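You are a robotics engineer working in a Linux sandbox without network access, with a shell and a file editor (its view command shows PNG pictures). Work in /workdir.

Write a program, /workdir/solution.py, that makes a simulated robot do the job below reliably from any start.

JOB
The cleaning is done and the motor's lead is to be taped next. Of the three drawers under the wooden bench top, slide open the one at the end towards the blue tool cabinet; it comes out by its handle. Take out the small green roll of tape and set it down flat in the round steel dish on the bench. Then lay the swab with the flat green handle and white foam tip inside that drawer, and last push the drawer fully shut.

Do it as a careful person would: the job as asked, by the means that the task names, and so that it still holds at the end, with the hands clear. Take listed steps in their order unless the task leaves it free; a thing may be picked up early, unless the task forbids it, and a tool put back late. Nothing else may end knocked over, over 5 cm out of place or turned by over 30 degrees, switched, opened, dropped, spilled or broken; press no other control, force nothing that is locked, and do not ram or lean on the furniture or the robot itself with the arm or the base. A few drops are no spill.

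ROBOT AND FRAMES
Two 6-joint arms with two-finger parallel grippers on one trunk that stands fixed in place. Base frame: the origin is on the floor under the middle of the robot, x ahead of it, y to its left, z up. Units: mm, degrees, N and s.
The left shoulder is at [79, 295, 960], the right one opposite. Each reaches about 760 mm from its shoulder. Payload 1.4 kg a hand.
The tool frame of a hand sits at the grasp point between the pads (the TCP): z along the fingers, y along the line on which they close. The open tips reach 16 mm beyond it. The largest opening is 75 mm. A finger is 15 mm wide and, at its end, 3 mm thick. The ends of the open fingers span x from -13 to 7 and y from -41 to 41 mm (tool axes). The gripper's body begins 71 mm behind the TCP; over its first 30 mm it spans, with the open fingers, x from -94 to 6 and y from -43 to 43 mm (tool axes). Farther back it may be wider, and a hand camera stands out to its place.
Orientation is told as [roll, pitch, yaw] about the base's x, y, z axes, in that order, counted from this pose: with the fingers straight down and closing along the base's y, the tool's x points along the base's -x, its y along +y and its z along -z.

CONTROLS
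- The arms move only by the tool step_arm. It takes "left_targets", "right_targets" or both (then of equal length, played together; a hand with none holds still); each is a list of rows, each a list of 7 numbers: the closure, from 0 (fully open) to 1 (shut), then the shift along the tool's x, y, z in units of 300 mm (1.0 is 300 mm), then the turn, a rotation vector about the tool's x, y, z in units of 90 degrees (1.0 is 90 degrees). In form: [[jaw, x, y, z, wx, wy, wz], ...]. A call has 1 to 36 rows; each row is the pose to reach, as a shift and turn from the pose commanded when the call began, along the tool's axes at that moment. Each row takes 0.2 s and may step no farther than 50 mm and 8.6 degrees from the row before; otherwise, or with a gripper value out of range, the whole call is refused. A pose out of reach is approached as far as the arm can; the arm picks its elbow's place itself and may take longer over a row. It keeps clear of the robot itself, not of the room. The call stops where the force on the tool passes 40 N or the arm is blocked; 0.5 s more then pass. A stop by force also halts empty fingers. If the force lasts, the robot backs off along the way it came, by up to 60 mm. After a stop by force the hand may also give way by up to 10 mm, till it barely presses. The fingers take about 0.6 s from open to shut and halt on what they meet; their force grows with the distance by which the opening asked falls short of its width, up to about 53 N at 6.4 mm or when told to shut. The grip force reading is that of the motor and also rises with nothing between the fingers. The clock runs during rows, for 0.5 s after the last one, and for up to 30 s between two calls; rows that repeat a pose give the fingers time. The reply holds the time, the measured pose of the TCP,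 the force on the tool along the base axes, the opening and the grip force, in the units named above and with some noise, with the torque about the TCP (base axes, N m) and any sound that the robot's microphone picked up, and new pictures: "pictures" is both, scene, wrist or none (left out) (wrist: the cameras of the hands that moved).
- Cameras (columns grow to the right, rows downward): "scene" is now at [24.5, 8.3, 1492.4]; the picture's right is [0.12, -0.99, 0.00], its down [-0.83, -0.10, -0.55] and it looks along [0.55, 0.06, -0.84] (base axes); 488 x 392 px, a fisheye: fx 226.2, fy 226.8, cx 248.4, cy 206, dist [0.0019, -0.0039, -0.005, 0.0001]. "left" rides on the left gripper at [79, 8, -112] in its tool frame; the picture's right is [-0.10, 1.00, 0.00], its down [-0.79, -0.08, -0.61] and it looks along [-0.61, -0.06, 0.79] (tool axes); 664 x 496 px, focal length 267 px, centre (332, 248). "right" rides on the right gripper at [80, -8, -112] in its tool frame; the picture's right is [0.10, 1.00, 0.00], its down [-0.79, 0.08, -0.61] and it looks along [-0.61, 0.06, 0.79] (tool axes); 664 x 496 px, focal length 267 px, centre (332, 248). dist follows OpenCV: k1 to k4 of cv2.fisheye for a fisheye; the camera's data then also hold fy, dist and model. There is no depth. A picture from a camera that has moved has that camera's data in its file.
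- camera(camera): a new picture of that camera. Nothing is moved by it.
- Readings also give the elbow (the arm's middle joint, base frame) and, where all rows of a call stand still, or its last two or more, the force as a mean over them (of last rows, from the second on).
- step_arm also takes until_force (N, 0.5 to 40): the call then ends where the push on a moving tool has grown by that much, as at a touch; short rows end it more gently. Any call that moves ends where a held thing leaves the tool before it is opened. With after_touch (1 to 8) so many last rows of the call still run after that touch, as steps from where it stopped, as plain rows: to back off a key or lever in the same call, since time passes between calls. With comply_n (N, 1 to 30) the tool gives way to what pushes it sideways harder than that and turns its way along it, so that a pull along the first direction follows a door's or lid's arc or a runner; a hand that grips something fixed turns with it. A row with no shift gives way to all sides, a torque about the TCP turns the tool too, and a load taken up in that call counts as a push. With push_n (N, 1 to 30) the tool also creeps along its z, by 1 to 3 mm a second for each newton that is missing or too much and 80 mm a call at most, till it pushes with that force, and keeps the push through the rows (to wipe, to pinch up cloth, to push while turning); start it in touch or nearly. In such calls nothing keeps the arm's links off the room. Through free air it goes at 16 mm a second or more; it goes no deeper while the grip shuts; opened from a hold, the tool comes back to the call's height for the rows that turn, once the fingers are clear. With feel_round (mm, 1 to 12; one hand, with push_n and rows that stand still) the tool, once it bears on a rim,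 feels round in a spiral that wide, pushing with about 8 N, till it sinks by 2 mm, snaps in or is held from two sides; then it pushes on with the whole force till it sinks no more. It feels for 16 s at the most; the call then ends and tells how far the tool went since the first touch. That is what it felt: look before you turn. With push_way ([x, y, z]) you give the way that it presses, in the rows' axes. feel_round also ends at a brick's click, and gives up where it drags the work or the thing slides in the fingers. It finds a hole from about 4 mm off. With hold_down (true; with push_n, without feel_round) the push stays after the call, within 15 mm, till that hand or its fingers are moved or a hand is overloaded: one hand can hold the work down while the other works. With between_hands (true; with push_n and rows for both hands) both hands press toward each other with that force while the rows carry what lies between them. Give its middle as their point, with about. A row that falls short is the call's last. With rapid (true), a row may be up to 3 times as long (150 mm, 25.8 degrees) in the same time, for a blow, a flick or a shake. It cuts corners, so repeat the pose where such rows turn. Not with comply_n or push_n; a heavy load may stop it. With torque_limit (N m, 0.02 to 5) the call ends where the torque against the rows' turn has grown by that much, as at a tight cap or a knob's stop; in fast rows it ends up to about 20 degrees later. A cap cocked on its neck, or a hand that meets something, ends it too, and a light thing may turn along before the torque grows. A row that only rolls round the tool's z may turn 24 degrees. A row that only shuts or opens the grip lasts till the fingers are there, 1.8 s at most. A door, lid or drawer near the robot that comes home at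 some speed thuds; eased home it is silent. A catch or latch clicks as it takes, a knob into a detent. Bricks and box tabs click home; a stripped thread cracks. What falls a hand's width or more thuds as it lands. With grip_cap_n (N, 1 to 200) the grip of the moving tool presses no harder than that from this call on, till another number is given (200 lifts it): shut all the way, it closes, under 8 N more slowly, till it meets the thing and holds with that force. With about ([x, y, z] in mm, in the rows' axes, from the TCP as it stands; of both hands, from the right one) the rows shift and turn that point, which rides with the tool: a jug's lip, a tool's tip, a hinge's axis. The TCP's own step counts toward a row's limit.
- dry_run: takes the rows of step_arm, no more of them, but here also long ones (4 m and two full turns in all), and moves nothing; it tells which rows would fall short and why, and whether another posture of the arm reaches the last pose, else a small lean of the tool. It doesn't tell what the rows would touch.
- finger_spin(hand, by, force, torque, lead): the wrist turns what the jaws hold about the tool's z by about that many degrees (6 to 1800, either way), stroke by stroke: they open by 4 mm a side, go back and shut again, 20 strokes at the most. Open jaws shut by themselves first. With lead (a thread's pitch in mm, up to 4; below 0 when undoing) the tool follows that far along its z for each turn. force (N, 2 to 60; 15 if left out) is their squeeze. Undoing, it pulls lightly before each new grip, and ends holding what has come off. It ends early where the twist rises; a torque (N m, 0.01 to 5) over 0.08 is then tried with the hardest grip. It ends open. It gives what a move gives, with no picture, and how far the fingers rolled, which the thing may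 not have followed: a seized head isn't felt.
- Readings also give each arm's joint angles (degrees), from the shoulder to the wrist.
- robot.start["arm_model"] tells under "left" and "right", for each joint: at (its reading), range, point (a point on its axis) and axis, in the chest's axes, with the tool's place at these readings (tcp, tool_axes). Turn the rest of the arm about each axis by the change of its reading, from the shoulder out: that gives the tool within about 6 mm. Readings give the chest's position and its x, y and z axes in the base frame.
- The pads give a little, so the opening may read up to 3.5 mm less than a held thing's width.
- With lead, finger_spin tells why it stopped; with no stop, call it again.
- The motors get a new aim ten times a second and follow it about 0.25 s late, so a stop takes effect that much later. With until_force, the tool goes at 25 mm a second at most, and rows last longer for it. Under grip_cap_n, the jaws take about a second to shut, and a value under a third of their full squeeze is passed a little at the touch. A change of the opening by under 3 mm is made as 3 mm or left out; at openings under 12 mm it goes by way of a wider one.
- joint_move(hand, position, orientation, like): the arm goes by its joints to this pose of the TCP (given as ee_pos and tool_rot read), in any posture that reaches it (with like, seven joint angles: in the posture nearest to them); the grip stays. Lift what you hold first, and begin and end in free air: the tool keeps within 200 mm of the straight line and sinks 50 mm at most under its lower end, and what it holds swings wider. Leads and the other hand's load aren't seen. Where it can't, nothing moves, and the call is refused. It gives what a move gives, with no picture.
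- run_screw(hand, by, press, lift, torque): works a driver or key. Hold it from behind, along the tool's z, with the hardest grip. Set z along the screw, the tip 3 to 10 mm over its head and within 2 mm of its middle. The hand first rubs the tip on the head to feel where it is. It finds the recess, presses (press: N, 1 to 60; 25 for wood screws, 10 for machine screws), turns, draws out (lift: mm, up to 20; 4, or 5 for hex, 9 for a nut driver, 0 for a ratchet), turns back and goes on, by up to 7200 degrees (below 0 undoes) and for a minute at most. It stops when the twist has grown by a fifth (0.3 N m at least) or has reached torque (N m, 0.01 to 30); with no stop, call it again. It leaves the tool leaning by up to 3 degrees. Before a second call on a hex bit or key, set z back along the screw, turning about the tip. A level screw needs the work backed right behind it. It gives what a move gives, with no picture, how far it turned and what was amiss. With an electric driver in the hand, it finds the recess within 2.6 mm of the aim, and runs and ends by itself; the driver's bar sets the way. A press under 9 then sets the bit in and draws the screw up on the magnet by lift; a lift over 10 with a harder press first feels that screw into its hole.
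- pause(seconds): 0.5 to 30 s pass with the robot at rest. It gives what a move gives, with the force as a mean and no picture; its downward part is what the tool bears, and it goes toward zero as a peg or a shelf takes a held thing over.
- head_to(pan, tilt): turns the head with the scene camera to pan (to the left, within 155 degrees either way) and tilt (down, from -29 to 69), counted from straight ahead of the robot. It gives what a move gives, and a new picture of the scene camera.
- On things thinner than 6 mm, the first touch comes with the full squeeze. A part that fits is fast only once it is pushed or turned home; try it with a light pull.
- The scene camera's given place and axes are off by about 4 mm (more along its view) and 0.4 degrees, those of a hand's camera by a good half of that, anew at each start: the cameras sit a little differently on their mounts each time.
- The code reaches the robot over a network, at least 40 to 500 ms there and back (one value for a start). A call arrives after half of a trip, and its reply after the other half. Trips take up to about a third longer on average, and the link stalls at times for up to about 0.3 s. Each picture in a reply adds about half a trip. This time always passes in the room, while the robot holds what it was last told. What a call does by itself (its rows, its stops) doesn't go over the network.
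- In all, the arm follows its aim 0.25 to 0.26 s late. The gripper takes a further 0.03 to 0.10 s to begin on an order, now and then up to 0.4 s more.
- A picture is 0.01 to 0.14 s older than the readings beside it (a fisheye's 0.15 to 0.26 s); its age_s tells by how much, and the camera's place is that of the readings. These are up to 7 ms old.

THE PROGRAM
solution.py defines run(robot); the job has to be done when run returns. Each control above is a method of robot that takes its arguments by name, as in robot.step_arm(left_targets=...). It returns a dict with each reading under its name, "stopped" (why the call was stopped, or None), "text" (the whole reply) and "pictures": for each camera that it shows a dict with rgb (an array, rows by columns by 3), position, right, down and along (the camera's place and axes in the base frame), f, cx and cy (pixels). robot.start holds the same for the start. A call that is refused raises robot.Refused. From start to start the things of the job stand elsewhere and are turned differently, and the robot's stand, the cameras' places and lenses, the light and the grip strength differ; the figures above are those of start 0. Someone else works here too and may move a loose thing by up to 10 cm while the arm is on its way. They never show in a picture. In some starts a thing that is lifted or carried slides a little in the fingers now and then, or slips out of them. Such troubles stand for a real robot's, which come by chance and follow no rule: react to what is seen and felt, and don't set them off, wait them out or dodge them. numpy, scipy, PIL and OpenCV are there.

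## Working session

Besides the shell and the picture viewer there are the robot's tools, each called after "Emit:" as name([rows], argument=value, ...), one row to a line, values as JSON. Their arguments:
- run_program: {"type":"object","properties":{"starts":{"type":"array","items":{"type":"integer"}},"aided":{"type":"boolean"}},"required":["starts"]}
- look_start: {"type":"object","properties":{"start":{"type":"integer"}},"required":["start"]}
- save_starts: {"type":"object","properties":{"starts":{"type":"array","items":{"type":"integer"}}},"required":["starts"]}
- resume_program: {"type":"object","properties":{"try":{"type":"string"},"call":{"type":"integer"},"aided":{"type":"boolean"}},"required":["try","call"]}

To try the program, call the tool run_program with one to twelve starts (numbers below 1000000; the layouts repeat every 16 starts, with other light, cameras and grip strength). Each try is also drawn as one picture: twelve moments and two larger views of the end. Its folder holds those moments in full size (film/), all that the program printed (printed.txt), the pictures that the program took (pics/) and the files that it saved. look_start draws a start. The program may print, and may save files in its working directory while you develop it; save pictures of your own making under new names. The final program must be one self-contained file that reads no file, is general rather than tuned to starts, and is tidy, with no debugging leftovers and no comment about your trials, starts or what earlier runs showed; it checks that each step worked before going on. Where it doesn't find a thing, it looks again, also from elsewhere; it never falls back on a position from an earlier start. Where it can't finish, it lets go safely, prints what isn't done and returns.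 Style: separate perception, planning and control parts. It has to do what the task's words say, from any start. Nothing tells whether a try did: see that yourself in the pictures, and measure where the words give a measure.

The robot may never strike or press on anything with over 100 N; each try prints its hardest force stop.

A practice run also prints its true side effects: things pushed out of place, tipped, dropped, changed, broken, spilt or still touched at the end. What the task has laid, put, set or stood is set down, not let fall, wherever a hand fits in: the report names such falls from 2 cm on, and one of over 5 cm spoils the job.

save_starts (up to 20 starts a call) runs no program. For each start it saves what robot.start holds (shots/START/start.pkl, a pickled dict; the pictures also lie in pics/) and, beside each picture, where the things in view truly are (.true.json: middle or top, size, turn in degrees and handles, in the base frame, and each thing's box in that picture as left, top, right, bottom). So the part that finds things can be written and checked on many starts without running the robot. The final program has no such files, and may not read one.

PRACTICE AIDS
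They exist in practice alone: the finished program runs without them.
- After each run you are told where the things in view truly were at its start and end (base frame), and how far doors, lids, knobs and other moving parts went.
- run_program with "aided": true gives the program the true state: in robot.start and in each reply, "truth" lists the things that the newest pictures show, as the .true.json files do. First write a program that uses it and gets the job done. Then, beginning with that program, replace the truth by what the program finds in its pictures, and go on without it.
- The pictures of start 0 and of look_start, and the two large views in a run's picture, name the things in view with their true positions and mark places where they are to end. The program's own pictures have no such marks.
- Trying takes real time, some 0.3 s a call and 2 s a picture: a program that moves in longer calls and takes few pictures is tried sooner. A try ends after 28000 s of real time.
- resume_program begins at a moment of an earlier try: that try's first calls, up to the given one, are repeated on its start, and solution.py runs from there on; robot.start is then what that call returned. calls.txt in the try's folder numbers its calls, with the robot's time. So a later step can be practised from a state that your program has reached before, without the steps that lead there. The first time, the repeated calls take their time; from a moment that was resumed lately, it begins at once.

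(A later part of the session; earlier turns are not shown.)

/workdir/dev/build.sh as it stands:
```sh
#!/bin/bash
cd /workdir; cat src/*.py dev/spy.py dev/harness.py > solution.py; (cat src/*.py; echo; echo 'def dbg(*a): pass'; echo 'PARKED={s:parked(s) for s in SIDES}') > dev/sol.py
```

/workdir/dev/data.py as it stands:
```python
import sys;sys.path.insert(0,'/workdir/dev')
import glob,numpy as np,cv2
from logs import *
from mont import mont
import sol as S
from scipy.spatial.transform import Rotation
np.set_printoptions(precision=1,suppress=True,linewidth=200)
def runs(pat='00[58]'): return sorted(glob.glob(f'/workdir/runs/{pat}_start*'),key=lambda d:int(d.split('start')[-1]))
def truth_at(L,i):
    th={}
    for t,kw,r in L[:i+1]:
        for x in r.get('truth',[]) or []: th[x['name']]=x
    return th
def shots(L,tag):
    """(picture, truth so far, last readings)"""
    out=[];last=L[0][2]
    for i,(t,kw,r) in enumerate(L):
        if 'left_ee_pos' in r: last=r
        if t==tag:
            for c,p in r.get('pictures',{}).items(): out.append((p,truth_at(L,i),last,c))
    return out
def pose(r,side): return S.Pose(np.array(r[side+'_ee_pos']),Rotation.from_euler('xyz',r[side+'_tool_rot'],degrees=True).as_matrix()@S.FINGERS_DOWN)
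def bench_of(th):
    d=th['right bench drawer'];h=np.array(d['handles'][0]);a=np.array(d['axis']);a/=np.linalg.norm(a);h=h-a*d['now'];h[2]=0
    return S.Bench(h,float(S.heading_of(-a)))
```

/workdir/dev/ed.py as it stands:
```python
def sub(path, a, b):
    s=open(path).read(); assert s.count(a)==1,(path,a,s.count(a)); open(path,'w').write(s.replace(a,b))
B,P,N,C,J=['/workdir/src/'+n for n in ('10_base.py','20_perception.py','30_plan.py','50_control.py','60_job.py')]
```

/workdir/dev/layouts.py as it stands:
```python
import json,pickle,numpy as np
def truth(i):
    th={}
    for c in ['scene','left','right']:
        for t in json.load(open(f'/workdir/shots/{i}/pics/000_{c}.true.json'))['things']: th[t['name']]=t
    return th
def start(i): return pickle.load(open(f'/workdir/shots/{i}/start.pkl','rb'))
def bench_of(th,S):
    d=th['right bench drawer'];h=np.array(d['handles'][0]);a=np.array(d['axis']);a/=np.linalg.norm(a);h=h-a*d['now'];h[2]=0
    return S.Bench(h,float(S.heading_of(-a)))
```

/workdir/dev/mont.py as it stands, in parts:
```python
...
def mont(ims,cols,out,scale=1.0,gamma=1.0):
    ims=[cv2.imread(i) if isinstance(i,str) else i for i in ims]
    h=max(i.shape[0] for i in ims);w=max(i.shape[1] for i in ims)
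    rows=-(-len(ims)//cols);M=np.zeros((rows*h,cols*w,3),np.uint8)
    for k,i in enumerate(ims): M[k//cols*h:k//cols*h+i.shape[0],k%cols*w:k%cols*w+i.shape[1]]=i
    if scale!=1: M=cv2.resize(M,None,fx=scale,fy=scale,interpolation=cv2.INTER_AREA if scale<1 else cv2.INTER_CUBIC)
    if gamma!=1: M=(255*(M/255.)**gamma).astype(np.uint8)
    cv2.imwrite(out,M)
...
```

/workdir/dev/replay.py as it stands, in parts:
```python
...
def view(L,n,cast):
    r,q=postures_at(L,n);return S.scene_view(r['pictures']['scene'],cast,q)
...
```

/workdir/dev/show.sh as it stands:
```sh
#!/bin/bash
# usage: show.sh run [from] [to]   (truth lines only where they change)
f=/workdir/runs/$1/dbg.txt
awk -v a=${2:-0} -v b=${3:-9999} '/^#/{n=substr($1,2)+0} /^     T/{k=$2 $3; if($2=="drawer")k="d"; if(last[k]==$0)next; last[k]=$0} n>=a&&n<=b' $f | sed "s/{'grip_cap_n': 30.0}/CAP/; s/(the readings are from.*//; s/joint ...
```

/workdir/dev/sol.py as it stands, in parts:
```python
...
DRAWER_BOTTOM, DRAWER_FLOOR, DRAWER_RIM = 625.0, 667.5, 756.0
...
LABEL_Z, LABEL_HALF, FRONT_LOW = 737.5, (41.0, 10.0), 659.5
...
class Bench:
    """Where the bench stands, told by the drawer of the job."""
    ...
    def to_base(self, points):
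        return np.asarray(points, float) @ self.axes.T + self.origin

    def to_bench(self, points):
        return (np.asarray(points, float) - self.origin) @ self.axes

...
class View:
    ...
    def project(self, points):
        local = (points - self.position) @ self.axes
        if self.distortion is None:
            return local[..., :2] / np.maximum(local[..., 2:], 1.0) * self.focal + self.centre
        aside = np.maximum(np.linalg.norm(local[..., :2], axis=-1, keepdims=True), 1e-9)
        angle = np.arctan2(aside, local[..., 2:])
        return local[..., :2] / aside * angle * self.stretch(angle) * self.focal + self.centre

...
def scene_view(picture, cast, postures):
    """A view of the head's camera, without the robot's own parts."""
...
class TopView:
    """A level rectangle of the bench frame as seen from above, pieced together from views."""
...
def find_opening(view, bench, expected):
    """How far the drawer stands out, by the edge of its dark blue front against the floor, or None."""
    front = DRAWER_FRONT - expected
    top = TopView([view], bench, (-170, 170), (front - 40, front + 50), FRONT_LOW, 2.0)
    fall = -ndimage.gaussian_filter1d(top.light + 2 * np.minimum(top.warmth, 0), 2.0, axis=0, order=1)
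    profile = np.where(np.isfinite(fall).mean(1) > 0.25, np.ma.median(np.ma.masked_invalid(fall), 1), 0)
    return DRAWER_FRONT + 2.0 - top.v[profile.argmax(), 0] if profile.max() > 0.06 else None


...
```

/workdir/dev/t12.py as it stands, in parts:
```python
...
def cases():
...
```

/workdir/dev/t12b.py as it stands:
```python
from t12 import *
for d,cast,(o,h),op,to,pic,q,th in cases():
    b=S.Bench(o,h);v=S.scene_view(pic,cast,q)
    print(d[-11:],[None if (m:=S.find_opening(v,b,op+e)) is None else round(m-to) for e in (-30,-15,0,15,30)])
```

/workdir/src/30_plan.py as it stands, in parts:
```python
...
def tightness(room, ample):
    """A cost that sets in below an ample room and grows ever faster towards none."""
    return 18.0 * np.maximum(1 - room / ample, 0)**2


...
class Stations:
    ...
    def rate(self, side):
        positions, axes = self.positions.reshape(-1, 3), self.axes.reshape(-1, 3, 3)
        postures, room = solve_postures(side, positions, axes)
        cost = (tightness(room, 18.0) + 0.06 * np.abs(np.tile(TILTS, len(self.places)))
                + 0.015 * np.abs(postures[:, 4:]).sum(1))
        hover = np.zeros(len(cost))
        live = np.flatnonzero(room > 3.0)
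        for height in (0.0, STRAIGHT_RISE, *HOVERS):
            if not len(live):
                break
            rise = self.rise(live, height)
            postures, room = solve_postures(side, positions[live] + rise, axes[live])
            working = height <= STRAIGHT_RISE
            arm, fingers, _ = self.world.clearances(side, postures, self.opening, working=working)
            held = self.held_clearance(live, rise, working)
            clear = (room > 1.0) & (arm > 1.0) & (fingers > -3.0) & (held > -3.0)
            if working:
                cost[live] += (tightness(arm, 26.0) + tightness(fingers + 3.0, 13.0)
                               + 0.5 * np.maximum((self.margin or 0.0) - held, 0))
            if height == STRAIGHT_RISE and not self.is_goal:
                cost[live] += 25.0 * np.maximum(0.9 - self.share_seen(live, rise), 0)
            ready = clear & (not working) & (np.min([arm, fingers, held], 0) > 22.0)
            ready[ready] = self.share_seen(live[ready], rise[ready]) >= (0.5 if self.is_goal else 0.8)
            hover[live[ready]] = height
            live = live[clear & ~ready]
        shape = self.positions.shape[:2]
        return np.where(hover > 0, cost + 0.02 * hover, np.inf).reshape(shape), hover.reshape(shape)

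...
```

```bash
cd /workdir/dev && cat > t12c.py <<'E'
from t12 import *
ims=[]
for d,cast,(o,h),op,to,pic,q,th in cases():
    if d[-2:] not in('81','65','69','70'): continue
    b=S.Bench(o,h);v=S.scene_view(pic,cast,q);f=S.DRAWER_FRONT-to
    top=S.TopView([v],b,(-170,170),(f-30,f+31),S.FRONT_LOW,3.0)
    print(d[-11:],b.to_bench(v.position));print(np.nanmedian(top.light,1).round(2).tolist());print(np.nanmedian(top.warmth,1).round(2).tolist())
    c=v.project(b.to_base([0,f,S.FRONT_LOW])).astype(int);im=bgr(pic)[max(c[1]-60,0):c[1]+60,c[0]-70:c[0]+70];ims.append(cv2.resize(im,(420,360),interpolation=cv2.INTER_CUBIC))
mont(ims,4,'/workdir/v.png',1)
E
python t12c.py | sed 's/\(\.[0-9][0-9]\)[0-9]*/\1/g'
```

```text
017_start81 [ 471.4 -173.9 1494.6]
[5.05, 5.07, 5.07, 5.05, 4.98, 4.82, 4.59, 4.40, 4.28, 4.17, 4.01, 3.81, 3.67, 3.65, 3.77, 3.99, 4.15, 4.23, 4.26, 4.26, 4.26]
[-0.01, -0.01, -0.01, -0.02, -0.03, -0.07, -0.10, -0.15, -0.20, -0.25, -0.31, -0.37, -0.43, -0.40, -0.31, -0.20, -0.15, -0.11, -0.11, -0.12, -0.14]
016_start65 [ 465.9 -175.5 1494.6]
[5.25, 5.26, 5.28, 5.28, 5.28, 5.21, 5.0, 4.67, 4.36, 4.19, 4.07, 3.92, 3.70, 3.50, 3.49, 3.61, 3.83, 3.95, 4.01, 4.03, 4.03]
[-0.03, -0.03, -0.03, -0.03, -0.03, -0.05, -0.07, -0.10, -0.15, -0.18, -0.23, -0.28, -0.36, -0.40, -0.37, -0.25, -0.15, -0.09, -0.05, -0.05, -0.05]
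017_start69 [ 369.  -264.4 1494.8]
[5.07, 5.11, 5.13, 5.15, 5.15, 5.15, 5.15, 5.17, 5.13, 5.05, 4.86, 4.63, 4.44, 4.32, 4.21, 4.15, 4.11, 4.09, 4.09, 4.09, 4.09]
[0.01, 0.01, 0.00, 0.00, 0.01, 0.01, 0.01, 0.00, 0.00, -0.00, -0.03, -0.07, -0.14, -0.18, -0.21, -0.21, -0.20, -0.17, -0.15, -0.14, -0.14]
017_start70 [-481.9 -370.8 1494.7]
[4.63, 4.63, 4.65, 4.71, 4.78, 4.80, 4.80, 4.80, 4.80, 4.78, 4.69, 4.51, 4.26, 4.05, 3.94, 3.94, 4.01, 4.11, 4.17, 4.17, 4.09]
[0.05, 0.05, 0.05, 0.05, 0.05, 0.05, 0.05, 0.05, 0.05, 0.05, 0.03, 0.03, 0.01, -0.01, -0.07, -0.14, -0.20, -0.23, -0.27, -0.28, -0.31]
```

View /workdir/v.png

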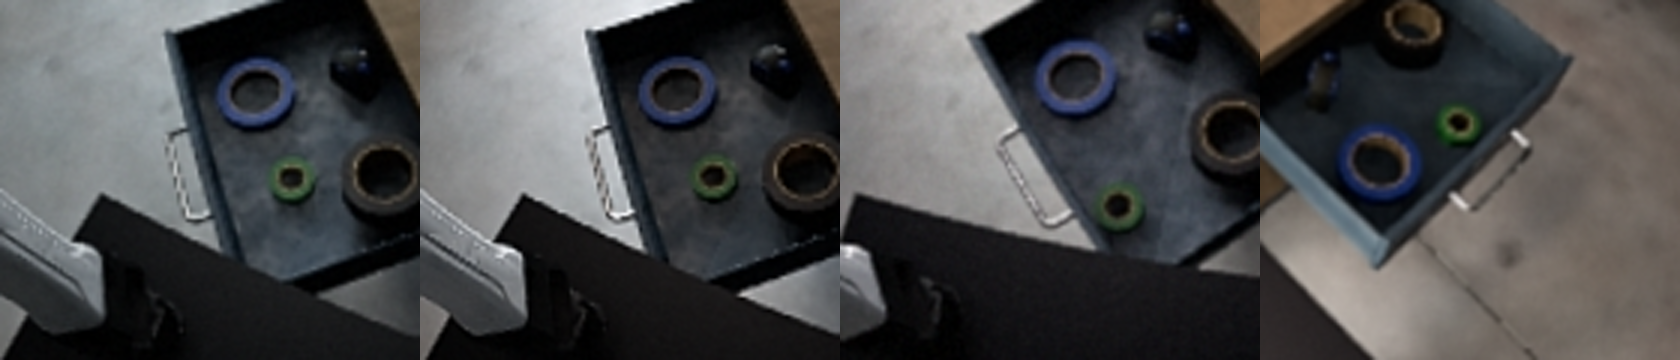

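```bash
cd /workdir && cat > /tmp/e2.py <<'E'
import sys;sys.path.insert(0,'/workdir/dev')
from ed import *
sub(P,'''    top = TopView([view], bench, (-170, 170), (front - 40, front + 50), FRONT_LOW, 2.0)''','''    height = FRONT_LOW if bench.to_bench(view.position)[1] < front else DRAWER_RIM
    top = TopView([view], bench, (-170, 170), (front - 40, front + 50), height, 2.0)''')
sub(N,"tightness(room, 18.0)","tightness(room, 24.0)")
E
python /tmp/e2.py && dev/build.sh && cd dev && python t12b.py | head -4
(OMP_NUM_THREADS=1 python sim.py 0 1 2 3 4 5 6 7 > /tmp/simA.txt & OMP_NUM_THREADS=1 python sim.py 8 9 10 11 12 13 14 15 > /tmp/simB.txt; wait); cat /tmp/simA.txt /tmp/simB.txt | sed 's/hov[0-9/]*//g'; grep -n thud /workdir/runs/017_*/dbg.txt | cut -c1-260
```

```text
016_start64 [-3, -2, -3, -2, -1]
017_start81 [-6, -5, -6, -5, 6]
016_start65 [-3, -2, -3, -2, 3]
014_start50 [-2, -3, -2, -3, -2]
0 l310.0
    tape: [l t30 r584 z684 roll9 room37  a25 f13 > l t40 r633 z818 roll4 room26 ] c14 (g9) 1s
    swab: [l t30 r405 z817 roll53 room122  a59 f40 > l t30 r594 z684 roll9 room26 ] c8 (g3) 3s  shut l0.0
1 l310.0
    tape: [l t25 r271 z685 roll-80 room69  a18 f8 > l t50 r689 z817 roll-4 room9 ] c42 (g26) 7s
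    swab: [l t5 r468 z817 roll-39 room41  a74 f40 > l t5 r293 z684 roll0 room99 ] c4 (g1) 5s  shut l0.0
2 l290.0
    tape: [r t20 r506 z685 roll-43 room62  a18 f13 > r t45 r656 z818 roll-5 room23 ] c27 (g12) 1s
    swab: [r t15 r520 z817 roll-26 room25  a76 f40 > r t15 r519 z685 roll31 room36 ] c6 (g2) 3s  shut l0.0
3 r310.0
    tape: [l t40 r651 z684 roll-0 room10  a7 f9 > l t35 r599 z819 roll-5 room39 ] c28 (g7) 1s
    swab: [l t35 r376 z817 roll61 room109  a47 f40 > l t35 r621 z684 roll15 room16 ] c13 (g2) 3s  shut r0.0
4 l310.0
    tape: [l t35 r605 z684 roll-4 room36  a19 f14 > l t55 r698 z821 roll-0 room17 ] c47 (g36) 7s
    swab: [l t50 r654 z815 roll-25 room22  a20 f40 > l t45 r624 z683 roll36 room20 ] c26 (g3) 3s  shut l0.0
5 l310.0
    tape: [r t25 r520 z685 roll-70 room38  a7 f4 > r t40 r628 z818 roll-0 room31 ] c30 (g9) 1s
    swab: [r t5 r423 z817 roll-32 room69  a71 f40 > r t5 r492 z684 roll15 room22 ] c5 (g1) 4s  shut l0.0
6 l310.0
    tape: [l t-5 r480 z686 roll-63 room29  a23 f17 > l t0 r358 z820 roll5 room73 ] c7 (g3) 3s
    swab: [l t10 r316 z817 roll26 room107  a50 f40 > l t10 r507 z685 roll-3 room29 ] c5 (g2) 3s  shut l0.0
7 l310.0
    tape: (c105.18384586241682 slide r324.0) [r t35 r573 z684 roll60 room15  a12 f1 > r t35 r511 z684 roll90 room27 ] c99 [l t40 r619 z684 roll32 room19  a7 f5 > l t40 r635 z818 roll-9 room22 ] c30 (g10) 30s
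    swab: [l t20 r527 z817 roll-44 room31  a73 f40 > l t20 r519 z685 roll34 room53 ] c40 (g6) 7s  shut l0.0
8 l270.0
    tape: [r t0 r404 z686 roll53 room106  a24 f14 > r t0 r508 z818 roll99 room26 ] c68 [r t50 r508 z815 roll-28 room114  a26 f23 > r t60 r712 z833 roll-4 room17 ] c51 (g44) 25s
    swab: [r t0 r469 z817 roll-78 room48  a73 f40 > r t0 r455 z684 roll-5 room36 ] c4 (g1) 4s  shut l0.0
9 r310.0
    tape: [r t35 r543 z684 roll37 room74  a19 f17 > r t45 r658 z816 roll-1 room22 ] c53 [l t45 r498 z816 roll-2 room121  a27 f12 > l t50 r678 z817 roll15 room11 ] c29 (g24) 8s
    swab: [l t5 r469 z817 roll18 room36  a75 f40 > l t5 r459 z817 roll-56 room55 ] c39 [r t45 r659 z816 roll2 room21  a67 f40 > r t40 r567 z684 roll45 room51 ] c23 (g4) 8s  shut r0.0
10 l310.0
    tape: [l t50 r666 z682 roll-5 room25  a10 f8 > l t50 r682 z817 roll13 room9 ] c38 (g26) 6s
    swab: [l t40 r558 z816 roll66 room22  a35 f40 > l t35 r594 z684 roll9 room46 ] c17 (g3) 2s  shut l0.0
11 l290.0
    tape: [r t-5 r415 z686 roll33 room68  a21 f3 > r t0 r440 z818 roll5 room44 ] c44 [r t45 r440 z816 roll5 room90  a31 f40 > r t45 r648 z818 roll-1 room31 ] c16 (g12) 8s
    swab: [r t40 r634 z816 roll-18 room17  a35 f40 > r t40 r534 z684 roll28 room108 ] c16 (g2) 4s  shut l0.0
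12 l290.0
    tape: [r t20 r502 z685 roll-81 room41  a18 f9 > r t40 r640 z818 roll-1 room19 ] c22 (g10) 1s
    swab: [r t25 r505 z817 roll-20 room83  a70 f40 > r t25 r571 z685 roll34 room18 ] c11 (g1) 3s  shut l0.0
13 l310.0
    tape: [r t20 r512 z685 roll-28 room63  a18 f15 > r t30 r595 z819 roll2 room21 ] c12 (g5) 1s
    swab: [r t5 r431 z817 roll-51 room66  a71 f40 > r t5 r492 z684 roll15 room22 ] c6 (g1) 4s  shut l0.0
14 l290.0
    tape: [r t25 r453 z685 roll-85 room62  a7 f6 > r t45 r671 z818 roll-2 room9 ] c41 (g19) 5s
    swab: [r t15 r509 z817 roll-26 room36  a75 f40 > r t15 r519 z685 roll31 room36 ] c6 (g2) 4s  shut l0.0
15 l310.0
    tape: [r t-5 r403 z686 roll13 room70  a26 f14 > r t-5 r374 z819 roll-5 room54 ] c65 [r t50 r374 z815 roll-5 room47  a26 f40 > r t60 r714 z833 roll0 room16 ] c50 (g44) 33s
    swab: [r t20 r531 z817 roll-36 room30  a76 f40 > r t20 r473 z685 roll38 room97 ] c7 (g2) 3s  shut l0.0
/workdir/runs/017_start67/dbg.txt:535:#105 t=244.6 r n=36 p=[592.5, 19.9, 706.3] F=[2.4, 0.4, -1.0] o=8.4 g=31.5 {'until_force': 15.0} stopped in row 32 (right hand): the force on the tool changed by as much as was asked; the commanded pose now lies on the row
/workdir/runs/017_start68/dbg.txt:501:#99 t=253.5 l n=36 p=[624.7, 118.0, 704.6] F=[-3.6, 0.6, 1.8] o=9.9 g=27.9 {'until_force': 15.0} stopped in row 29 (left hand): the force on the tool changed by as much as was asked; the commanded pose now lies on the row'
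/workdir/runs/017_start69/dbg.txt:635:#124 t=309.5 l n=36 p=[449.6, 79.8, 718.5] F=[-1.4, 0.3, 2.1] o=8.2 g=35.6 {'until_force': 15.0} stopped in row 36 (left hand): the force on the tool changed by as much as was asked; the commanded pose now lies on the row'
```

```bash
cd /workdir && grep -h thud runs/017_*/dbg.txt | cut -c260-700; dev/show.sh 017_start67 98 112 | cut -c1-150;  dev/show.sh 017_start69 42 48 | cut -c1-260; grep -A0 "^#44 " runs/017_start69/dbg.txt
```

```text
 ['heard: thud', "stopped in row 32 (right hand): the force on the tool changed by as much as was asked; the commanded pose now lies on the row's line, as far along as the tool got"]
['heard: thud', "stopped in row 29 (left hand): the force on the tool changed by as much as was asked; the commanded pose now lies on the row's line, as far along as the tool got"]
['heard: thud', "stopped in row 36 (left hand): the force on the tool changed by as much as was asked; the commanded pose now lies on the row's line, as far along as the tool got"]
#98 t=224.7 r n=2 p=[363.2 -219.3 715.8] F=[-0.7 -1.7 3.7] o=43.7 g=0.1   
#99 t=225.5 r n=1 p=[356.4 -217.9 715.0] F=[0.7 -0.1 -6.0] o=43.7 g=0.0   
#100 t=228.2 r n=10 p=[373.5 -202.8 703.7] F=[-0.7 -1.2 1.8] o=43.7 g=0.0 {'until_force': 16.0}  
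     T drawer 308.4
#101 t=231.5 r n=3 p=[374.1 -202.1 702.5] F=[-0.7 -1.0 0.5] o=8.4 g=31.8 CAP  
#102 t=233.8 r n=8 p=[450.3 -123.9 703.3] F=[-2.9 -3.9 6.3] o=8.4 g=31.4   
     T drawer 200.9
     T swab [583.0 -60.0 674.0] 150.0 1
#103 t=236.1 r n=8 p=[527.9 -45.2 704.6] F=[-4.9 -4.4 4.9] o=8.4 g=31.6   
     T drawer 91.5
     T swab [660.0 17.0 674.0] 150.0 1
#104 t=237.5 r n=4 p=[564.3 -7.5 705.4] F=[-6.2 -5.6 5.1] o=8.4 g=31.5   
     T drawer 39.4
     T swab [697.0 54.0 674.0] 150.0 1
#105 t=244.6 r n=36 p=[592.5 19.9 706.3] F=[2.4 0.4 -1.0] o=8.4 g=31.5 {'until_force': 15.0} stopped in row 32 (right hand): the force on the tool cha
     T drawer 0.0
     T swab [725.0 82.0 674.0] 150.0 1
#106 t=246.2 r n=36 p=[592.7 19.6 706.1] F=[3.5 0.8 -0.5] o=8.4 g=31.6 {'until_force': 18.0} stopped in row 5 (right hand): the force on the tool chan
     T drawer -0.0
#107 t=247.1 r n=1 p=[592.8 19.6 706.3] F=[3.9 1.5 -0.9] o=8.4 g=31.3   
     T drawer 0.0
#108 t=248.5 r n=3 p=[591.7 18.4 703.1] F=[-0.3 0.3 -0.5] o=44.2 g=0.0 CAP  
     T drawer -0.0
#109 t=250.1 r n=4 p=[571.5 -11.3 726.3] F=[1.0 0.9 0.2] o=44.5 g=0.1   
#110 t=260.4 r n=36 p=[-94.1 -543.1 992.5] F=[0.8 -1.6 0.8] o=44.5 g=0.0   
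#111 t=261.5 r n=2 p=[-129.4 -512.1 993.4] F=[3.1 1.0 -0.8] o=44.5 g=0.1   
#112 t=269.4 r n=35 p=[564.5 -29.5 753.7] F=[-5.1 -1.8 4.2] o=75.0 g=0.0   
#42 t=104.0 r n=3 p=[266.6 178.4 695.7] F=[1.5 3.3 0.7] o=60.5 g=29.0 CAP  
     T tape [269.0 181.0 678.0] 126.0 0
#43 t=105.4 r n=3 p=[263.7 170.1 721.8] F=[-0.1 2.5 -3.3] o=60.5 g=27.8   
     T tape [263.0 173.0 703.0] 127.0 1
#44 t=108.3 r n=6 p=[262.7 175.0 783.1] F=[-1.5 -1.7 0.0] o=14.5 g=0.1  stopped in row 5 (right hand): the held thing left the tool; the commanded pose is now the measured one ['stopped in row 5 (righ
     T tape [266.0 176.0 677.0] 121.0 0
SETBACK the right arm was stopped on its way
#45 t=118.8 r n=28 p=[306.7 -551.0 1032.2] F=[0.8 -0.9 1.4] o=20.0 g=0.0   
#46 t=122.3 r n=14 p=[-121.9 -518.2 998.3] F=[2.8 2.9 -3.4] o=20.0 g=0.0   
#47 head_to {'pan': 8.168537310102948 'tilt': 55.0} 
LOCATED tape [267.4 172.2 677. ] 0.0 [ 662.  -148.1  800. ]
TAKE right t35.0 h-255 [269.2 165.6 684.1] hov[ 0.  0. 70.] peek34 goal=False q=[ 61.2  61.2  86.6   5.3  23.4 -38.2]
#48 t=130.8 r n=22 p=[328.6 -203.1 1001.9] F=[-0.6 -1.3 -0.3] o=75.0 g=0.1   
#44 t=108.3 r n=6 p=[262.7, 175.0, 783.1] F=[-1.5, -1.7, 0.0] o=14.5 g=0.1  stopped in row 5 (right hand): the held thing left the tool; the commanded pose is now the measured one ['stopped in row 5 (right hand): the held thing left the tool; the commanded pose is now the measured one']
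```

Emit:
run_program(starts=[103,105,101,110,107,104,111,99,100,106,119,121], aided=true)

```text
start 103: the program ran to its end; ended at 740 s after 283 calls; force stops 0; side effects: none; picture: runs/018_start103/film.png
truly, at the start (base frame, mm): right bench drawer middle [821.0, 183.0, 691.0], slid to 0.0 (shut 0.0, open 330.0); steel parts dish middle [693.0, 357.0, 813.0], turned 142.0 degrees; foam swab middle [573.0, 418.0, 806.0], turned -123.0 degrees
truly, at the end (base frame, mm): right bench drawer middle [821.0, 183.0, 691.0], slid to 0.0 (shut 0.0, open 330.0); insulating tape middle [701.0, 358.0, 813.0], turned 109.0 degrees; steel parts dish middle [693.0, 357.0, 813.0], turned 142.0 degrees
truly, parts that move: right bench drawer slides from 0 (shut) to 330 (open) mm: 0 at the start, 0 to 323.4 on the way, 0 at the end; middle bench drawer slides from 0 (shut) to 330 (open) mm: 0 at the start, 0 to 0 on the way, 0 at the end; motor pulley turns from 0 (shut) to 360 (open) degrees: -0 at the start, -0 to -0 on the way, -0 at the end; left bench drawer slides from 0 (shut) to 330 (open) mm: 0 at the start, 0 to 0 on the way, 0 at the end; volts dial turns from 0 (shut) to 240 (open) degrees: 0 at the start, 0 to 0 on the way, 0 at the end
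setback #88: the fingers came down beside the tape
setback #192: the drawer is still ajar
setback #215: the drawer is still ajar
setback #238: the drawer is still ajar
setback #257: the drawer is still ajar
Done: the tape is in the dish, and the swab is in the shut drawer.

start 105: the program ran to its end; ended at 434 s after 162 calls; force stops 0; side effects: none; picture: runs/018_start105/film.png
truly, at the start (base frame, mm): right bench drawer middle [821.0, 42.0, 691.0], slid to 0.0 (shut 0.0, open 330.0); foam swab middle [525.0, 237.0, 806.0], turned 153.0 degrees
truly, at the end (base frame, mm): right bench drawer middle [821.0, 42.0, 691.0], slid to -0.0 (shut 0.0, open 330.0); insulating tape middle [729.0, 162.0, 813.0], turned -44.0 degrees; steel parts dish middle [725.0, 167.0, 813.0], turned 40.0 degrees; foam swab middle [850.0, -75.0, 674.0], turned 135.0 degrees
truly, parts that move: right bench drawer slides from 0 (shut) to 330 (open) mm: 0 at the start, 0 to 305.7 on the way, -0 at the end; middle bench drawer slides from 0 (shut) to 330 (open) mm: 0 at the start, 0 to 0 on the way, 0 at the end; left bench drawer slides from 0 (shut) to 330 (open) mm: 0 at the start, 0 to 0 on the way, 0 at the end
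Done: the tape is in the dish, and the swab is in the shut drawer.

start 101: the program ran to its end; ended at 302 s after 113 calls; force stops 0; side effects: none; picture: runs/018_start101/film.png
truly, at the start (base frame, mm): right bench drawer middle [607.0, -43.0, 691.0], slid to 0.0 (shut 0.0, open 330.0); steel parts dish middle [668.0, -143.0, 813.0], turned 52.0 degrees; foam swab middle [466.0, -181.0, 806.0], turned -129.0 degrees; felt oiler middle [533.0, -284.0, 807.0], turned -132.0 degrees; new belt clip middle [675.0, -414.0, 810.0], turned -135.0 degrees
truly, at the end (base frame, mm): right bench drawer middle [607.0, -42.0, 691.0], slid to 0.7 (shut 0.0, open 330.0); insulating tape middle [669.0, -146.0, 813.0], turned 36.0 degrees; steel parts dish middle [668.0, -143.0, 813.0], turned 52.0 degrees
truly, parts that move: right bench drawer slides from 0 (shut) to 330 (open) mm: 0 at the start, 0 to 302.1 on the way, 0.7 at the end; middle bench drawer slides from 0 (shut) to 330 (open) mm: 0 at the start, 0 to 0 on the way, 0 at the end; spray bottle trigger turns from 0 (shut) to 20 (open) degrees: -0 at the start, -0 to -0 on the way, -0 at the end
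Done: the tape is in the dish, and the swab is in the shut drawer.

start 110: the program ran to its end; ended at 319 s after 112 calls; force stops 0; side effects: none; picture: runs/018_start110/film.png
truly, at the start (base frame, mm): right bench drawer middle [678.0, -114.0, 691.0], slid to 0.0 (shut 0.0, open 330.0); steel parts dish middle [714.0, -151.0, 813.0], turned -31.0 degrees; foam swab middle [540.0, -130.0, 806.0], turned 46.0 degrees
truly, at the end (base frame, mm): right bench drawer middle [678.0, -114.0, 691.0], slid to 0.0 (shut 0.0, open 330.0); insulating tape middle [717.0, -149.0, 813.0], turned 51.0 degrees; steel parts dish middle [714.0, -151.0, 813.0], turned -31.0 degrees
truly, parts that move: right bench drawer slides from 0 (shut) to 330 (open) mm: 0 at the start, 0 to 303.2 on the way, 0 at the end
Done: the tape is in the dish, and the swab is in the shut drawer.

start 107: the program ran to its end; ended at 1092 s after 249 calls; force stops 0; side effects: none; picture: runs/018_start107/film.png
truly, at the start (base frame, mm): right bench drawer middle [678.0, -113.0, 691.0], slid to 0.0 (shut 0.0, open 330.0); steel parts dish middle [690.0, -147.0, 813.0], turned -177.0 degrees; foam swab middle [627.0, -16.0, 806.0], turned -133.0 degrees; felt oiler middle [624.0, -335.0, 807.0], turned -132.0 degrees
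truly, at the end (base frame, mm): right bench drawer middle [466.0, 98.0, 691.0], slid to 299.5 (shut 0.0, open 330.0); insulating tape middle [684.0, -151.0, 813.0], turned 104.0 degrees; steel parts dish middle [690.0, -147.0, 813.0], turned -177.0 degrees; foam swab middle [723.0, 2.0, 806.0], turned -125.0 degrees; right bench drawer inside top [488.0, 77.0, 667.0], turned -135.0 degrees
truly, parts that move: right bench drawer slides from 0 (shut) to 330 (open) mm: 0 at the start, 0 to 299.5 on the way, 299.5 at the end; middle bench drawer slides from 0 (shut) to 330 (open) mm: 0 at the start, 0 to 0 on the way, 0 at the end
setback #100: the swab is not where it was
setback #104: no arm can take the swab to its place
setback #105: no arm can take the swab to its place
setback #121: no arm can take the swab to its place
setback #137: no arm can take the swab to its place
setback #153: no arm can take the swab to its place
setback #169: no arm can take the swab to its place
setback #185: no arm can take the swab to its place
setback #201: no arm can take the swab to its place
setback #217: no arm can take the swab to its place
setback #233: no arm can take the swab to its place
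setback #249: no arm can take the swab to its place
setback #249: no arm can take the swab to its place
Gave up because no arm can take the swab to its place. Not done: lay the swab in the drawer; shut the drawer.

start 104: the program ran to its end; ended at 408 s after 157 calls; force stops 0; side effects: none; picture: runs/018_start104/film.png
truly, at the start (base frame, mm): right bench drawer middle [678.0, -184.0, 691.0], slid to 0.0 (shut 0.0, open 330.0); steel parts dish middle [775.0, -199.0, 813.0], turned 61.0 degrees; foam swab middle [515.0, -187.0, 806.0], turned -83.0 degrees
truly, at the end (base frame, mm): right bench drawer middle [678.0, -184.0, 691.0], slid to 0.5 (shut 0.0, open 330.0); insulating tape middle [758.0, -204.0, 813.0], turned -41.0 degrees; steel parts dish middle [772.0, -200.0, 813.0], turned 60.0 degrees
truly, parts that move: right bench drawer slides from 0 (shut) to 330 (open) mm: 0 at the start, 0 to 286.6 on the way, 0.5 at the end; middle bench drawer slides from 0 (shut) to 330 (open) mm: 0 at the start, 0 to 0 on the way, 0 at the end
setback #94: the swab is not where it was
Done: the tape is in the dish, and the swab is in the shut drawer.

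start 111: the program ran to its end; ended at 440 s after 144 calls; force stops 0; side effects: none; picture: runs/018_start111/film.png
truly, at the start (base frame, mm): right bench drawer middle [607.0, -114.0, 691.0], slid to 0.0 (shut 0.0, open 330.0); steel parts dish middle [758.0, -107.0, 813.0], turned 26.0 degrees; foam swab middle [548.0, -90.0, 806.0], turned -120.0 degrees; felt oiler middle [605.0, -283.0, 807.0], turned -132.0 degrees; new belt clip middle [675.0, -485.0, 810.0], turned -135.0 degrees
truly, at the end (base frame, mm): right bench drawer middle [606.0, -113.0, 691.0], slid to 1.0 (shut 0.0, open 330.0); insulating tape middle [742.0, -115.0, 813.0], turned -30.0 degrees; steel parts dish middle [756.0, -109.0, 813.0], turned 27.0 degrees
truly, parts that move: right bench drawer slides from 0 (shut) to 330 (open) mm: 0 at the start, 0 to 302.6 on the way, 1 at the end; middle bench drawer slides from 0 (shut) to 330 (open) mm: 0 at the start, 0 to 0 on the way, 0 at the end
Done: the tape is in the dish, and the swab is in the shut drawer.

start 99: the program ran to its end; ended at 274 s after 108 calls; force stops 0; side effects: none; picture: runs/018_start99/film.png
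truly, at the start (base frame, mm): right bench drawer middle [715.0, 147.0, 691.0], slid to 0.0 (shut 0.0, open 330.0); steel parts dish middle [651.0, 396.0, 813.0], turned -54.0 degrees; foam swab middle [430.0, 235.0, 806.0], turned 114.0 degrees; middle bench drawer middle [417.0, 445.0, 691.0], slid to 0.0 (shut 0.0, open 330.0)
truly, at the end (base frame, mm): right bench drawer middle [715.0, 147.0, 691.0], slid to 0.0 (shut 0.0, open 330.0); insulating tape middle [657.0, 395.0, 813.0], turned -131.0 degrees; steel parts dish middle [651.0, 396.0, 813.0], turned -54.0 degrees; foam swab middle [742.0, 85.0, 674.0], turned 135.0 degrees; left bench drawer middle [119.0, 743.0, 691.0], slid to 0.0 (shut 0.0, open 330.0)
truly, parts that move: right bench drawer slides from 0 (shut) to 330 (open) mm: 0 at the start, 0 to 308.3 on the way, 0 at the end; middle bench drawer slides from 0 (shut) to 330 (open) mm: 0 at the start, 0 to 0 on the way, 0 at the end; left bench drawer slides from 0 (shut) to 330 (open) mm: 0 at the start, 0 to 0 on the way, 0 at the end; volts dial turns from 0 (shut) to 240 (open) degrees: 0 at the start, 0 to 0 on the way, 0 at the end
Done: the tape is in the dish, and the swab is in the shut drawer.

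start 100: the program ran to its end; ended at 294 s after 119 calls; force stops 0; side effects: none; picture: runs/018_start100/film.png
truly, at the start (base frame, mm): right bench drawer middle [750.0, 254.0, 691.0], slid to 0.0 (shut 0.0, open 330.0); steel parts dish middle [744.0, 482.0, 813.0], turned -162.0 degrees; foam swab middle [708.0, 209.0, 806.0], turned 34.0 degrees
truly, at the end (base frame, mm): right bench drawer middle [750.0, 254.0, 691.0], slid to -0.0 (shut 0.0, open 330.0); insulating tape middle [746.0, 482.0, 813.0], turned -4.0 degrees; steel parts dish middle [744.0, 482.0, 813.0], turned -162.0 degrees
truly, parts that move: right bench drawer slides from 0 (shut) to 330 (open) mm: 0 at the start, 0 to 293.3 on the way, -0 at the end; middle bench drawer slides from 0 (shut) to 330 (open) mm: 0 at the start, 0 to 0 on the way, 0 at the end; left bench drawer slides from 0 (shut) to 330 (open) mm: 0 at the start, 0 to 0 on the way, 0 at the end
Done: the tape is in the dish, and the swab is in the shut drawer.

start 106: the program ran to its end; ended at 275 s after 108 calls; force stops 0; side effects: none; picture: runs/018_start106/film.png
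truly, at the start (base frame, mm): right bench drawer middle [750.0, 254.0, 691.0], slid to 0.0 (shut 0.0, open 330.0); steel parts dish middle [713.0, 496.0, 813.0], turned 20.0 degrees; foam swab middle [611.0, 389.0, 806.0], turned -66.0 degrees
truly, at the end (base frame, mm): right bench drawer middle [750.0, 254.0, 691.0], slid to 0.0 (shut 0.0, open 330.0); insulating tape middle [716.0, 496.0, 813.0], turned 165.0 degrees; steel parts dish middle [714.0, 496.0, 813.0], turned 19.0 degrees
truly, parts that move: right bench drawer slides from 0 (shut) to 330 (open) mm: 0 at the start, 0 to 295.9 on the way, 0 at the end; middle bench drawer slides from 0 (shut) to 330 (open) mm: 0 at the start, 0 to 0 on the way, 0 at the end; volts dial turns from 0 (shut) to 240 (open) degrees: 0 at the start, 0 to 0 on the way, 0 at the end; left bench drawer slides from 0 (shut) to 330 (open) mm: 0 at the start, 0 to 0 on the way, 0 at the end
Done: the tape is in the dish, and the swab is in the shut drawer.

start 119: the program ran to its end; ended at 511 s after 230 calls; force stops 1, the hardest at 40 N; side effects: none; picture: runs/018_start119/film.png
truly, at the start (base frame, mm): right bench drawer middle [821.0, 183.0, 691.0], slid to 0.0 (shut 0.0, open 330.0); steel parts dish middle [693.0, 357.0, 813.0], turned 142.0 degrees; foam swab middle [573.0, 418.0, 806.0], turned -123.0 degrees; sponge middle [449.0, 803.0, 816.0]; star screwdriver middle [637.0, 544.0, 813.0], turned 45.0 degrees; middle bench drawer middle [523.0, 481.0, 691.0], slid to 0.0 (shut 0.0, open 330.0); left bench drawer middle [225.0, 778.0, 691.0], slid to 0.0 (shut 0.0, open 330.0)
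truly, at the end (base frame, mm): right bench drawer middle [592.0, -45.0, 691.0], slid to 322.8 (shut 0.0, open 330.0); insulating tape middle [695.0, 357.0, 813.0], turned 28.0 degrees; steel parts dish middle [693.0, 357.0, 813.0], turned 142.0 degrees; foam swab middle [575.0, 417.0, 806.0], turned -125.0 degrees; right bench drawer inside top [614.0, -24.0, 667.0], turned -45.0 degrees
truly, parts that move: right bench drawer slides from 0 (shut) to 330 (open) mm: 0 at the start, 0 to 322.8 on the way, 322.8 at the end; middle bench drawer slides from 0 (shut) to 330 (open) mm: 0 at the start, 0 to 0 on the way, 0 at the end; left bench drawer slides from 0 (shut) to 330 (open) mm: 0 at the start, 0 to 0 on the way, 0 at the end; motor pulley turns from 0 (shut) to 360 (open) degrees: -0 at the start, -0 to -0 on the way, -0 at the end
setback #142: the swab did not come to rest at its place
setback #148: the swab did not come to rest at its place
setback #154: the swab did not come to rest at its place
setback #160: the swab did not come to rest at its place
setback #169: the swab did not come to rest at its place
setback #175: the swab did not come to rest at its place
setback #181: the swab did not come to rest at its place
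setback #187: the swab did not come to rest at its place
setback #194: the swab did not come to rest at its place
setback #198: the left arm was stopped on its way
setback #205: the swab did not come to rest at its place
setback #212: the swab did not come to rest at its place
setback #212: the swab did not come to rest at its place
Gave up because the swab did not come to rest at its place. Not done: lay the swab in the drawer; shut the drawer.

start 121: the program ran to its end; ended at 426 s after 171 calls; force stops 0; side effects: none; picture: runs/018_start121/film.png
truly, at the start (base frame, mm): right bench drawer middle [821.0, 42.0, 691.0], slid to 0.0 (shut 0.0, open 330.0); steel parts dish middle [725.0, 167.0, 813.0], turned 41.0 degrees; foam swab middle [525.0, 237.0, 806.0], turned 153.0 degrees; middle bench drawer middle [523.0, 339.0, 691.0], slid to 0.0 (shut 0.0, open 330.0)
truly, at the end (base frame, mm): right bench drawer middle [821.0, 42.0, 691.0], slid to 0.0 (shut 0.0, open 330.0); insulating tape middle [726.0, 162.0, 813.0], turned -59.0 degrees; steel parts dish middle [726.0, 164.0, 813.0], turned 42.0 degrees; foam swab middle [845.0, -59.0, 674.0], turned 136.0 degrees
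truly, parts that move: right bench drawer slides from 0 (shut) to 330 (open) mm: 0 at the start, 0 to 305 on the way, 0 at the end; middle bench drawer slides from 0 (shut) to 330 (open) mm: 0 at the start, 0 to 0 on the way, 0 at the end; motor pulley turns from 0 (shut) to 360 (open) degrees: -0 at the start, -0 to -0 on the way, -0 at the end; left bench drawer slides from 0 (shut) to 330 (open) mm: 0 at the start, 0 to 0 on the way, 0 at the end
Done: the tape is in the dish, and the swab is in the shut drawer.
```

```bash
cd /workdir && dev/show.sh 018_start119 118 200 | grep -v "   fit" | cut -c1-175 | head -120
```

```text
#118 camera {'camera': 'left'} 
SEEN swab [581.1 412.6 807.7] -121.45 [ 2.3  3.9 -0.3]
#119 t=287.2 l n=5 p=[546.5 396.7 859.0] F=[-4.6 0.3 1.1] o=36.5 g=0.1   
#120 t=288.1 l n=2 p=[551.2 401.3 857.6] F=[9.1 0.6 -0.9] o=36.5 g=0.1   
#121 t=289.3 l n=2 p=[543.6 397.8 854.0] F=[-5.7 -1.1 0.9] o=36.5 g=0.1   
#122 t=290.3 l n=1 p=[547.8 396.3 850.5] F=[6.2 1.3 -2.0] o=36.5 g=0.0   
#123 t=291.6 l n=3 p=[577.9 411.0 848.9] F=[-9.5 -3.1 0.0] o=36.5 g=0.1   
#124 camera {'camera': 'left'} 
SEEN swab [577.  419.5 806.6] -121.74 [1.8 2.6 0.3]
#125 t=294.6 l n=1 p=[574.8 418.2 844.5] F=[-1.9 -0.5 -0.9] o=36.5 g=0.1   
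#126 camera {'camera': 'left'} 
SEEN swab [578.  418.9 806.3] -121.66 [2.7 4.9 0.2]
#127 t=296.8 l n=1 p=[578.4 416.0 854.5] F=[-6.2 -0.3 0.3] o=36.5 g=0.0   
#128 t=297.6 l n=1 p=[577.3 415.4 832.1] F=[11.5 1.5 0.7] o=36.5 g=0.1   
#129 t=298.3 l n=1 p=[574.9 416.2 823.4] F=[10.1 1.8 -0.6] o=36.5 g=0.1   
#130 t=299.3 l n=1 p=[579.1 414.7 825.4] F=[5.3 1.4 0.6] o=36.5 g=0.1   
#131 t=300.5 l n=3 p=[577.2 416.6 818.4] F=[4.5 0.4 4.3] o=36.4 g=0.0   
#132 t=301.2 l n=1 p=[577.9 414.2 818.0] F=[-6.3 0.1 4.5] o=36.4 g=0.1   
#133 t=302.0 l n=1 p=[577.3 416.9 818.0] F=[6.9 -0.1 7.3] o=36.4 g=0.1   
OFFSET 0.45 [ 2.2  0.6 11.7]
#134 t=304.2 l n=3 p=[583.2 415.7 816.5] F=[3.9 -0.3 6.7] o=11.2 g=27.6 CAP  
     T swab [582.0 413.0 807.0] -123.0 5
#135 t=305.6 l n=4 p=[576.2 415.0 842.8] F=[-6.1 -2.4 0.7] o=11.2 g=28.3   
     T swab [575.0 412.0 833.0] -123.0 7
#136 t=306.7 l n=3 p=[543.4 404.3 857.6] F=[5.4 1.3 -2.6] o=11.2 g=27.4   
     T swab [540.0 404.0 847.0] -122.0 14
PUT left t15.0 h16 [560.  109.8 684.7] hov[  0.   0. 110.] peek27 goal=True q=[-20.9  79.4  42.6  45.8   8.9 -35.9]
#137 t=318.5 l n=25 p=[568.2 107.5 818.4] F=[-9.7 4.4 0.1] o=11.2 g=27.6   
     T swab [567.0 108.0 807.0] -166.0 3
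#138 t=320.5 l n=7 p=[563.6 110.8 734.2] F=[-7.1 1.5 4.4] o=11.2 g=27.3   
     T swab [562.0 111.0 724.0] -165.0 4
#139 t=321.3 l n=1 p=[565.7 108.9 733.9] F=[4.3 -2.4 4.1] o=11.2 g=27.6   
     T swab [564.0 109.0 723.0] -165.0 4
#140 t=322.1 l n=1 p=[566.1 109.2 733.1] F=[-1.4 -1.0 8.0] o=11.2 g=27.7   
     T swab [564.0 109.0 723.0] -165.0 3
#141 t=322.9 l n=1 p=[566.5 109.3 732.8] F=[4.0 -4.0 6.1] o=11.2 g=27.5   
     T swab [565.0 109.0 722.0] -165.0 3
#142 t=323.8 l n=2 p=[567.1 108.2 731.1] F=[-6.5 1.5 10.0] o=11.2 g=27.5   
     T swab [566.0 107.0 722.0] -165.0 3
LOWERED 40.93
SETBACK the swab did not come to rest at its place
#143 t=325.2 l n=4 p=[568.0 108.7 733.3] F=[0.8 -3.1 -0.7] o=11.2 g=27.7   
     T swab [566.0 108.0 722.0] -166.0 3
#144 t=327.2 l n=7 p=[572.1 112.9 824.4] F=[5.4 -2.6 -0.6] o=11.2 g=27.2   
     T swab [570.0 111.0 812.0] -165.0 3
PUT left t15.0 h16 [560.  109.8 684.7] hov[  0.   0. 110.] peek27 goal=True q=[-20.9  79.4  42.6  45.8   8.9 -35.9]
#145 t=333.5 l n=3 p=[568.7 109.6 816.0] F=[4.9 -3.3 0.7] o=11.2 g=27.6   
     T swab [568.0 111.0 804.0] -165.0 3
#146 t=335.4 l n=7 p=[561.6 109.6 733.0] F=[-5.4 1.9 4.9] o=11.2 g=27.3   
     T swab [561.0 111.0 723.0] -165.0 4
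#147 t=336.6 l n=3 p=[566.4 108.4 729.8] F=[3.6 -4.5 9.1] o=11.2 g=27.2   
     T swab [564.0 108.0 720.0] -165.0 4
#148 t=337.6 l n=2 p=[566.5 108.6 728.7] F=[-0.2 -4.8 11.8] o=11.2 g=27.9   
     T swab [565.0 108.0 720.0] -165.0 3
LOWERED 38.53
SETBACK the swab did not come to rest at its place
#149 t=339.1 l n=4 p=[565.5 107.8 732.7] F=[12.0 -5.8 -2.9] o=11.1 g=27.4   
     T swab [563.0 107.0 721.0] -166.0 3
#150 t=341.2 l n=7 p=[574.8 112.2 826.2] F=[9.9 -4.5 -0.3] o=11.2 g=27.2   
     T swab [573.0 111.0 814.0] -165.0 2
PUT left t15.0 h16 [560.  109.8 684.7] hov[  0.   0. 110.] peek27 goal=True q=[-20.9  79.4  42.6  45.8   8.9 -35.9]
#151 t=347.5 l n=3 p=[569.7 108.9 815.5] F=[-3.5 0.7 -0.3] o=11.2 g=27.9   
     T swab [569.0 110.0 804.0] -165.0 3
#152 t=349.5 l n=7 p=[560.8 109.6 732.7] F=[-12.5 4.1 4.2] o=11.2 g=27.3   
     T swab [559.0 110.0 722.0] -166.0 4
#153 t=350.6 l n=3 p=[566.0 105.8 729.5] F=[-19.1 2.5 13.7] o=11.2 g=27.5   
     T swab [564.0 105.0 720.0] -165.0 4
#154 t=351.6 l n=2 p=[566.5 106.6 728.3] F=[-3.0 -4.3 11.3] o=11.2 g=26.9   
     T swab [565.0 106.0 719.0] -165.0 3
LOWERED 38.13
SETBACK the swab did not come to rest at its place
#155 t=353.0 l n=4 p=[559.8 109.4 731.7] F=[7.5 -4.7 -2.2] o=11.1 g=27.4   
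     T swab [557.0 108.0 720.0] -167.0 4
#156 t=355.1 l n=7 p=[570.0 114.2 819.4] F=[-9.2 2.6 -1.8] o=11.2 g=27.7   
     T swab [568.0 113.0 808.0] -165.0 3
PUT left t15.0 h16 [560.  109.8 684.7] hov[  0.   0. 110.] peek27 goal=True q=[-20.9  79.4  42.6  45.8   8.9 -35.9]
#157 t=362.4 l n=3 p=[567.4 109.1 811.7] F=[5.4 -1.6 0.1] o=11.2 g=28.0   
     T swab [566.0 110.0 799.0] -165.0 1
#158 t=364.4 l n=7 p=[562.4 107.9 733.0] F=[-10.3 3.8 3.5] o=11.2 g=27.3   
     T swab [561.0 109.0 720.0] -166.0 2
#159 t=365.8 l n=4 p=[563.8 109.9 730.0] F=[-9.0 0.3 11.5] o=11.2 g=27.4   
     T swab [562.0 110.0 719.0] -166.0 3
#160 t=366.6 l n=1 p=[563.9 110.2 729.7] F=[-9.9 -0.7 13.4] o=11.2 g=27.5   
LOWERED 39.53
SETBACK the swab did not come to rest at its place
#161 t=368.0 l n=4 p=[562.5 110.9 732.8] F=[6.0 -3.2 -0.7] o=11.1 g=27.3   
     T swab [561.0 110.0 719.0] -166.0 3
#162 t=370.0 l n=7 p=[569.5 113.3 819.6] F=[-11.0 3.8 -1.2] o=11.2 g=27.7   
     T swab [568.0 112.0 806.0] -165.0 3
PUT left t15.0 h16 [560.  109.8 684.7] hov[  0.   0. 110.] peek27 goal=True q=[-20.9  79.4  42.6  45.8   8.9 -35.9]
#163 t=376.7 l n=3 p=[567.6 109.6 815.2] F=[-2.5 1.9 1.1] o=11.2 g=27.4   
     T swab [567.0 111.0 802.0] -165.0 3
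#164 t=378.7 l n=7 p=[563.4 108.9 733.6] F=[-12.7 4.8 5.3] o=11.2 g=27.6   
     T swab [563.0 111.0 721.0] -166.0 3
#165 t=379.4 l n=1 p=[564.8 110.6 733.5] F=[-8.6 0.5 6.3] o=11.2 g=27.1   
     T swab [563.0 110.0 721.0] -165.0 3
#166 t=380.2 l n=1 p=[564.8 110.5 733.3] F=[6.9 -4.7 5.0] o=11.2 g=27.3   
#167 t=381.0 l n=1 p=[564.8 110.5 733.0] F=[5.3 -3.5 6.4] o=11.2 g=27.5   
     T swab [563.0 110.0 721.0] -166.0 3
#168 t=382.0 l n=2 p=[566.9 108.6 730.8] F=[0.6 -3.1 9.3] o=11.2 g=27.1   
     T swab [565.0 108.0 719.0] -166.0 4
#169 t=382.9 l n=2 p=[567.6 108.8 729.9] F=[0.5 -5.3 11.6] o=11.2 g=28.1   
     T swab [566.0 108.0 719.0] -166.0 4
LOWERED 39.73
SETBACK the swab did not come to rest at its place
#170 t=384.3 l n=4 p=[564.6 110.3 733.4] F=[5.5 -2.7 -1.2] o=11.1 g=27.6   
     T swab [562.0 109.0 720.0] -166.0 3
#171 t=386.3 l n=7 p=[571.2 113.6 824.6] F=[-5.0 1.6 -1.6] o=11.2 g=27.1   
     T swab [570.0 112.0 811.0] -165.0 4
PUT left t15.0 h16 [560.  109.8 684.7] hov[  0.   0. 110.] peek27 goal=True q=[-20.9  79.4  42.6  45.8   8.9 -35.9]
#172 t=393.6 l n=3 p=[567.9 109.8 812.9] F=[4.9 -2.0 0.3] o=11.2 g=27.2   
     T swab [567.0 111.0 799.0] -165.0 3
#173 t=395.6 l n=7 p=[562.4 108.8 732.9] F=[-9.2 2.9 4.4] o=11.2 g=27.5   
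     T swab [561.0 110.0 720.0] -166.0 3
#174 t=396.8 l n=3 p=[565.4 107.7 730.5] F=[1.0 -4.1 10.4] o=11.2 g=27.5   
     T swab [564.0 107.0 719.0] -165.0 3
#175 t=397.6 l n=1 p=[565.5 108.6 729.2] F=[-15.4 2.2 13.3] o=11.2 g=27.9   
     T swab [564.0 108.0 718.0] -165.0 4
LOWERED 39.03
SETBACK the swab did not come to rest at its place
```

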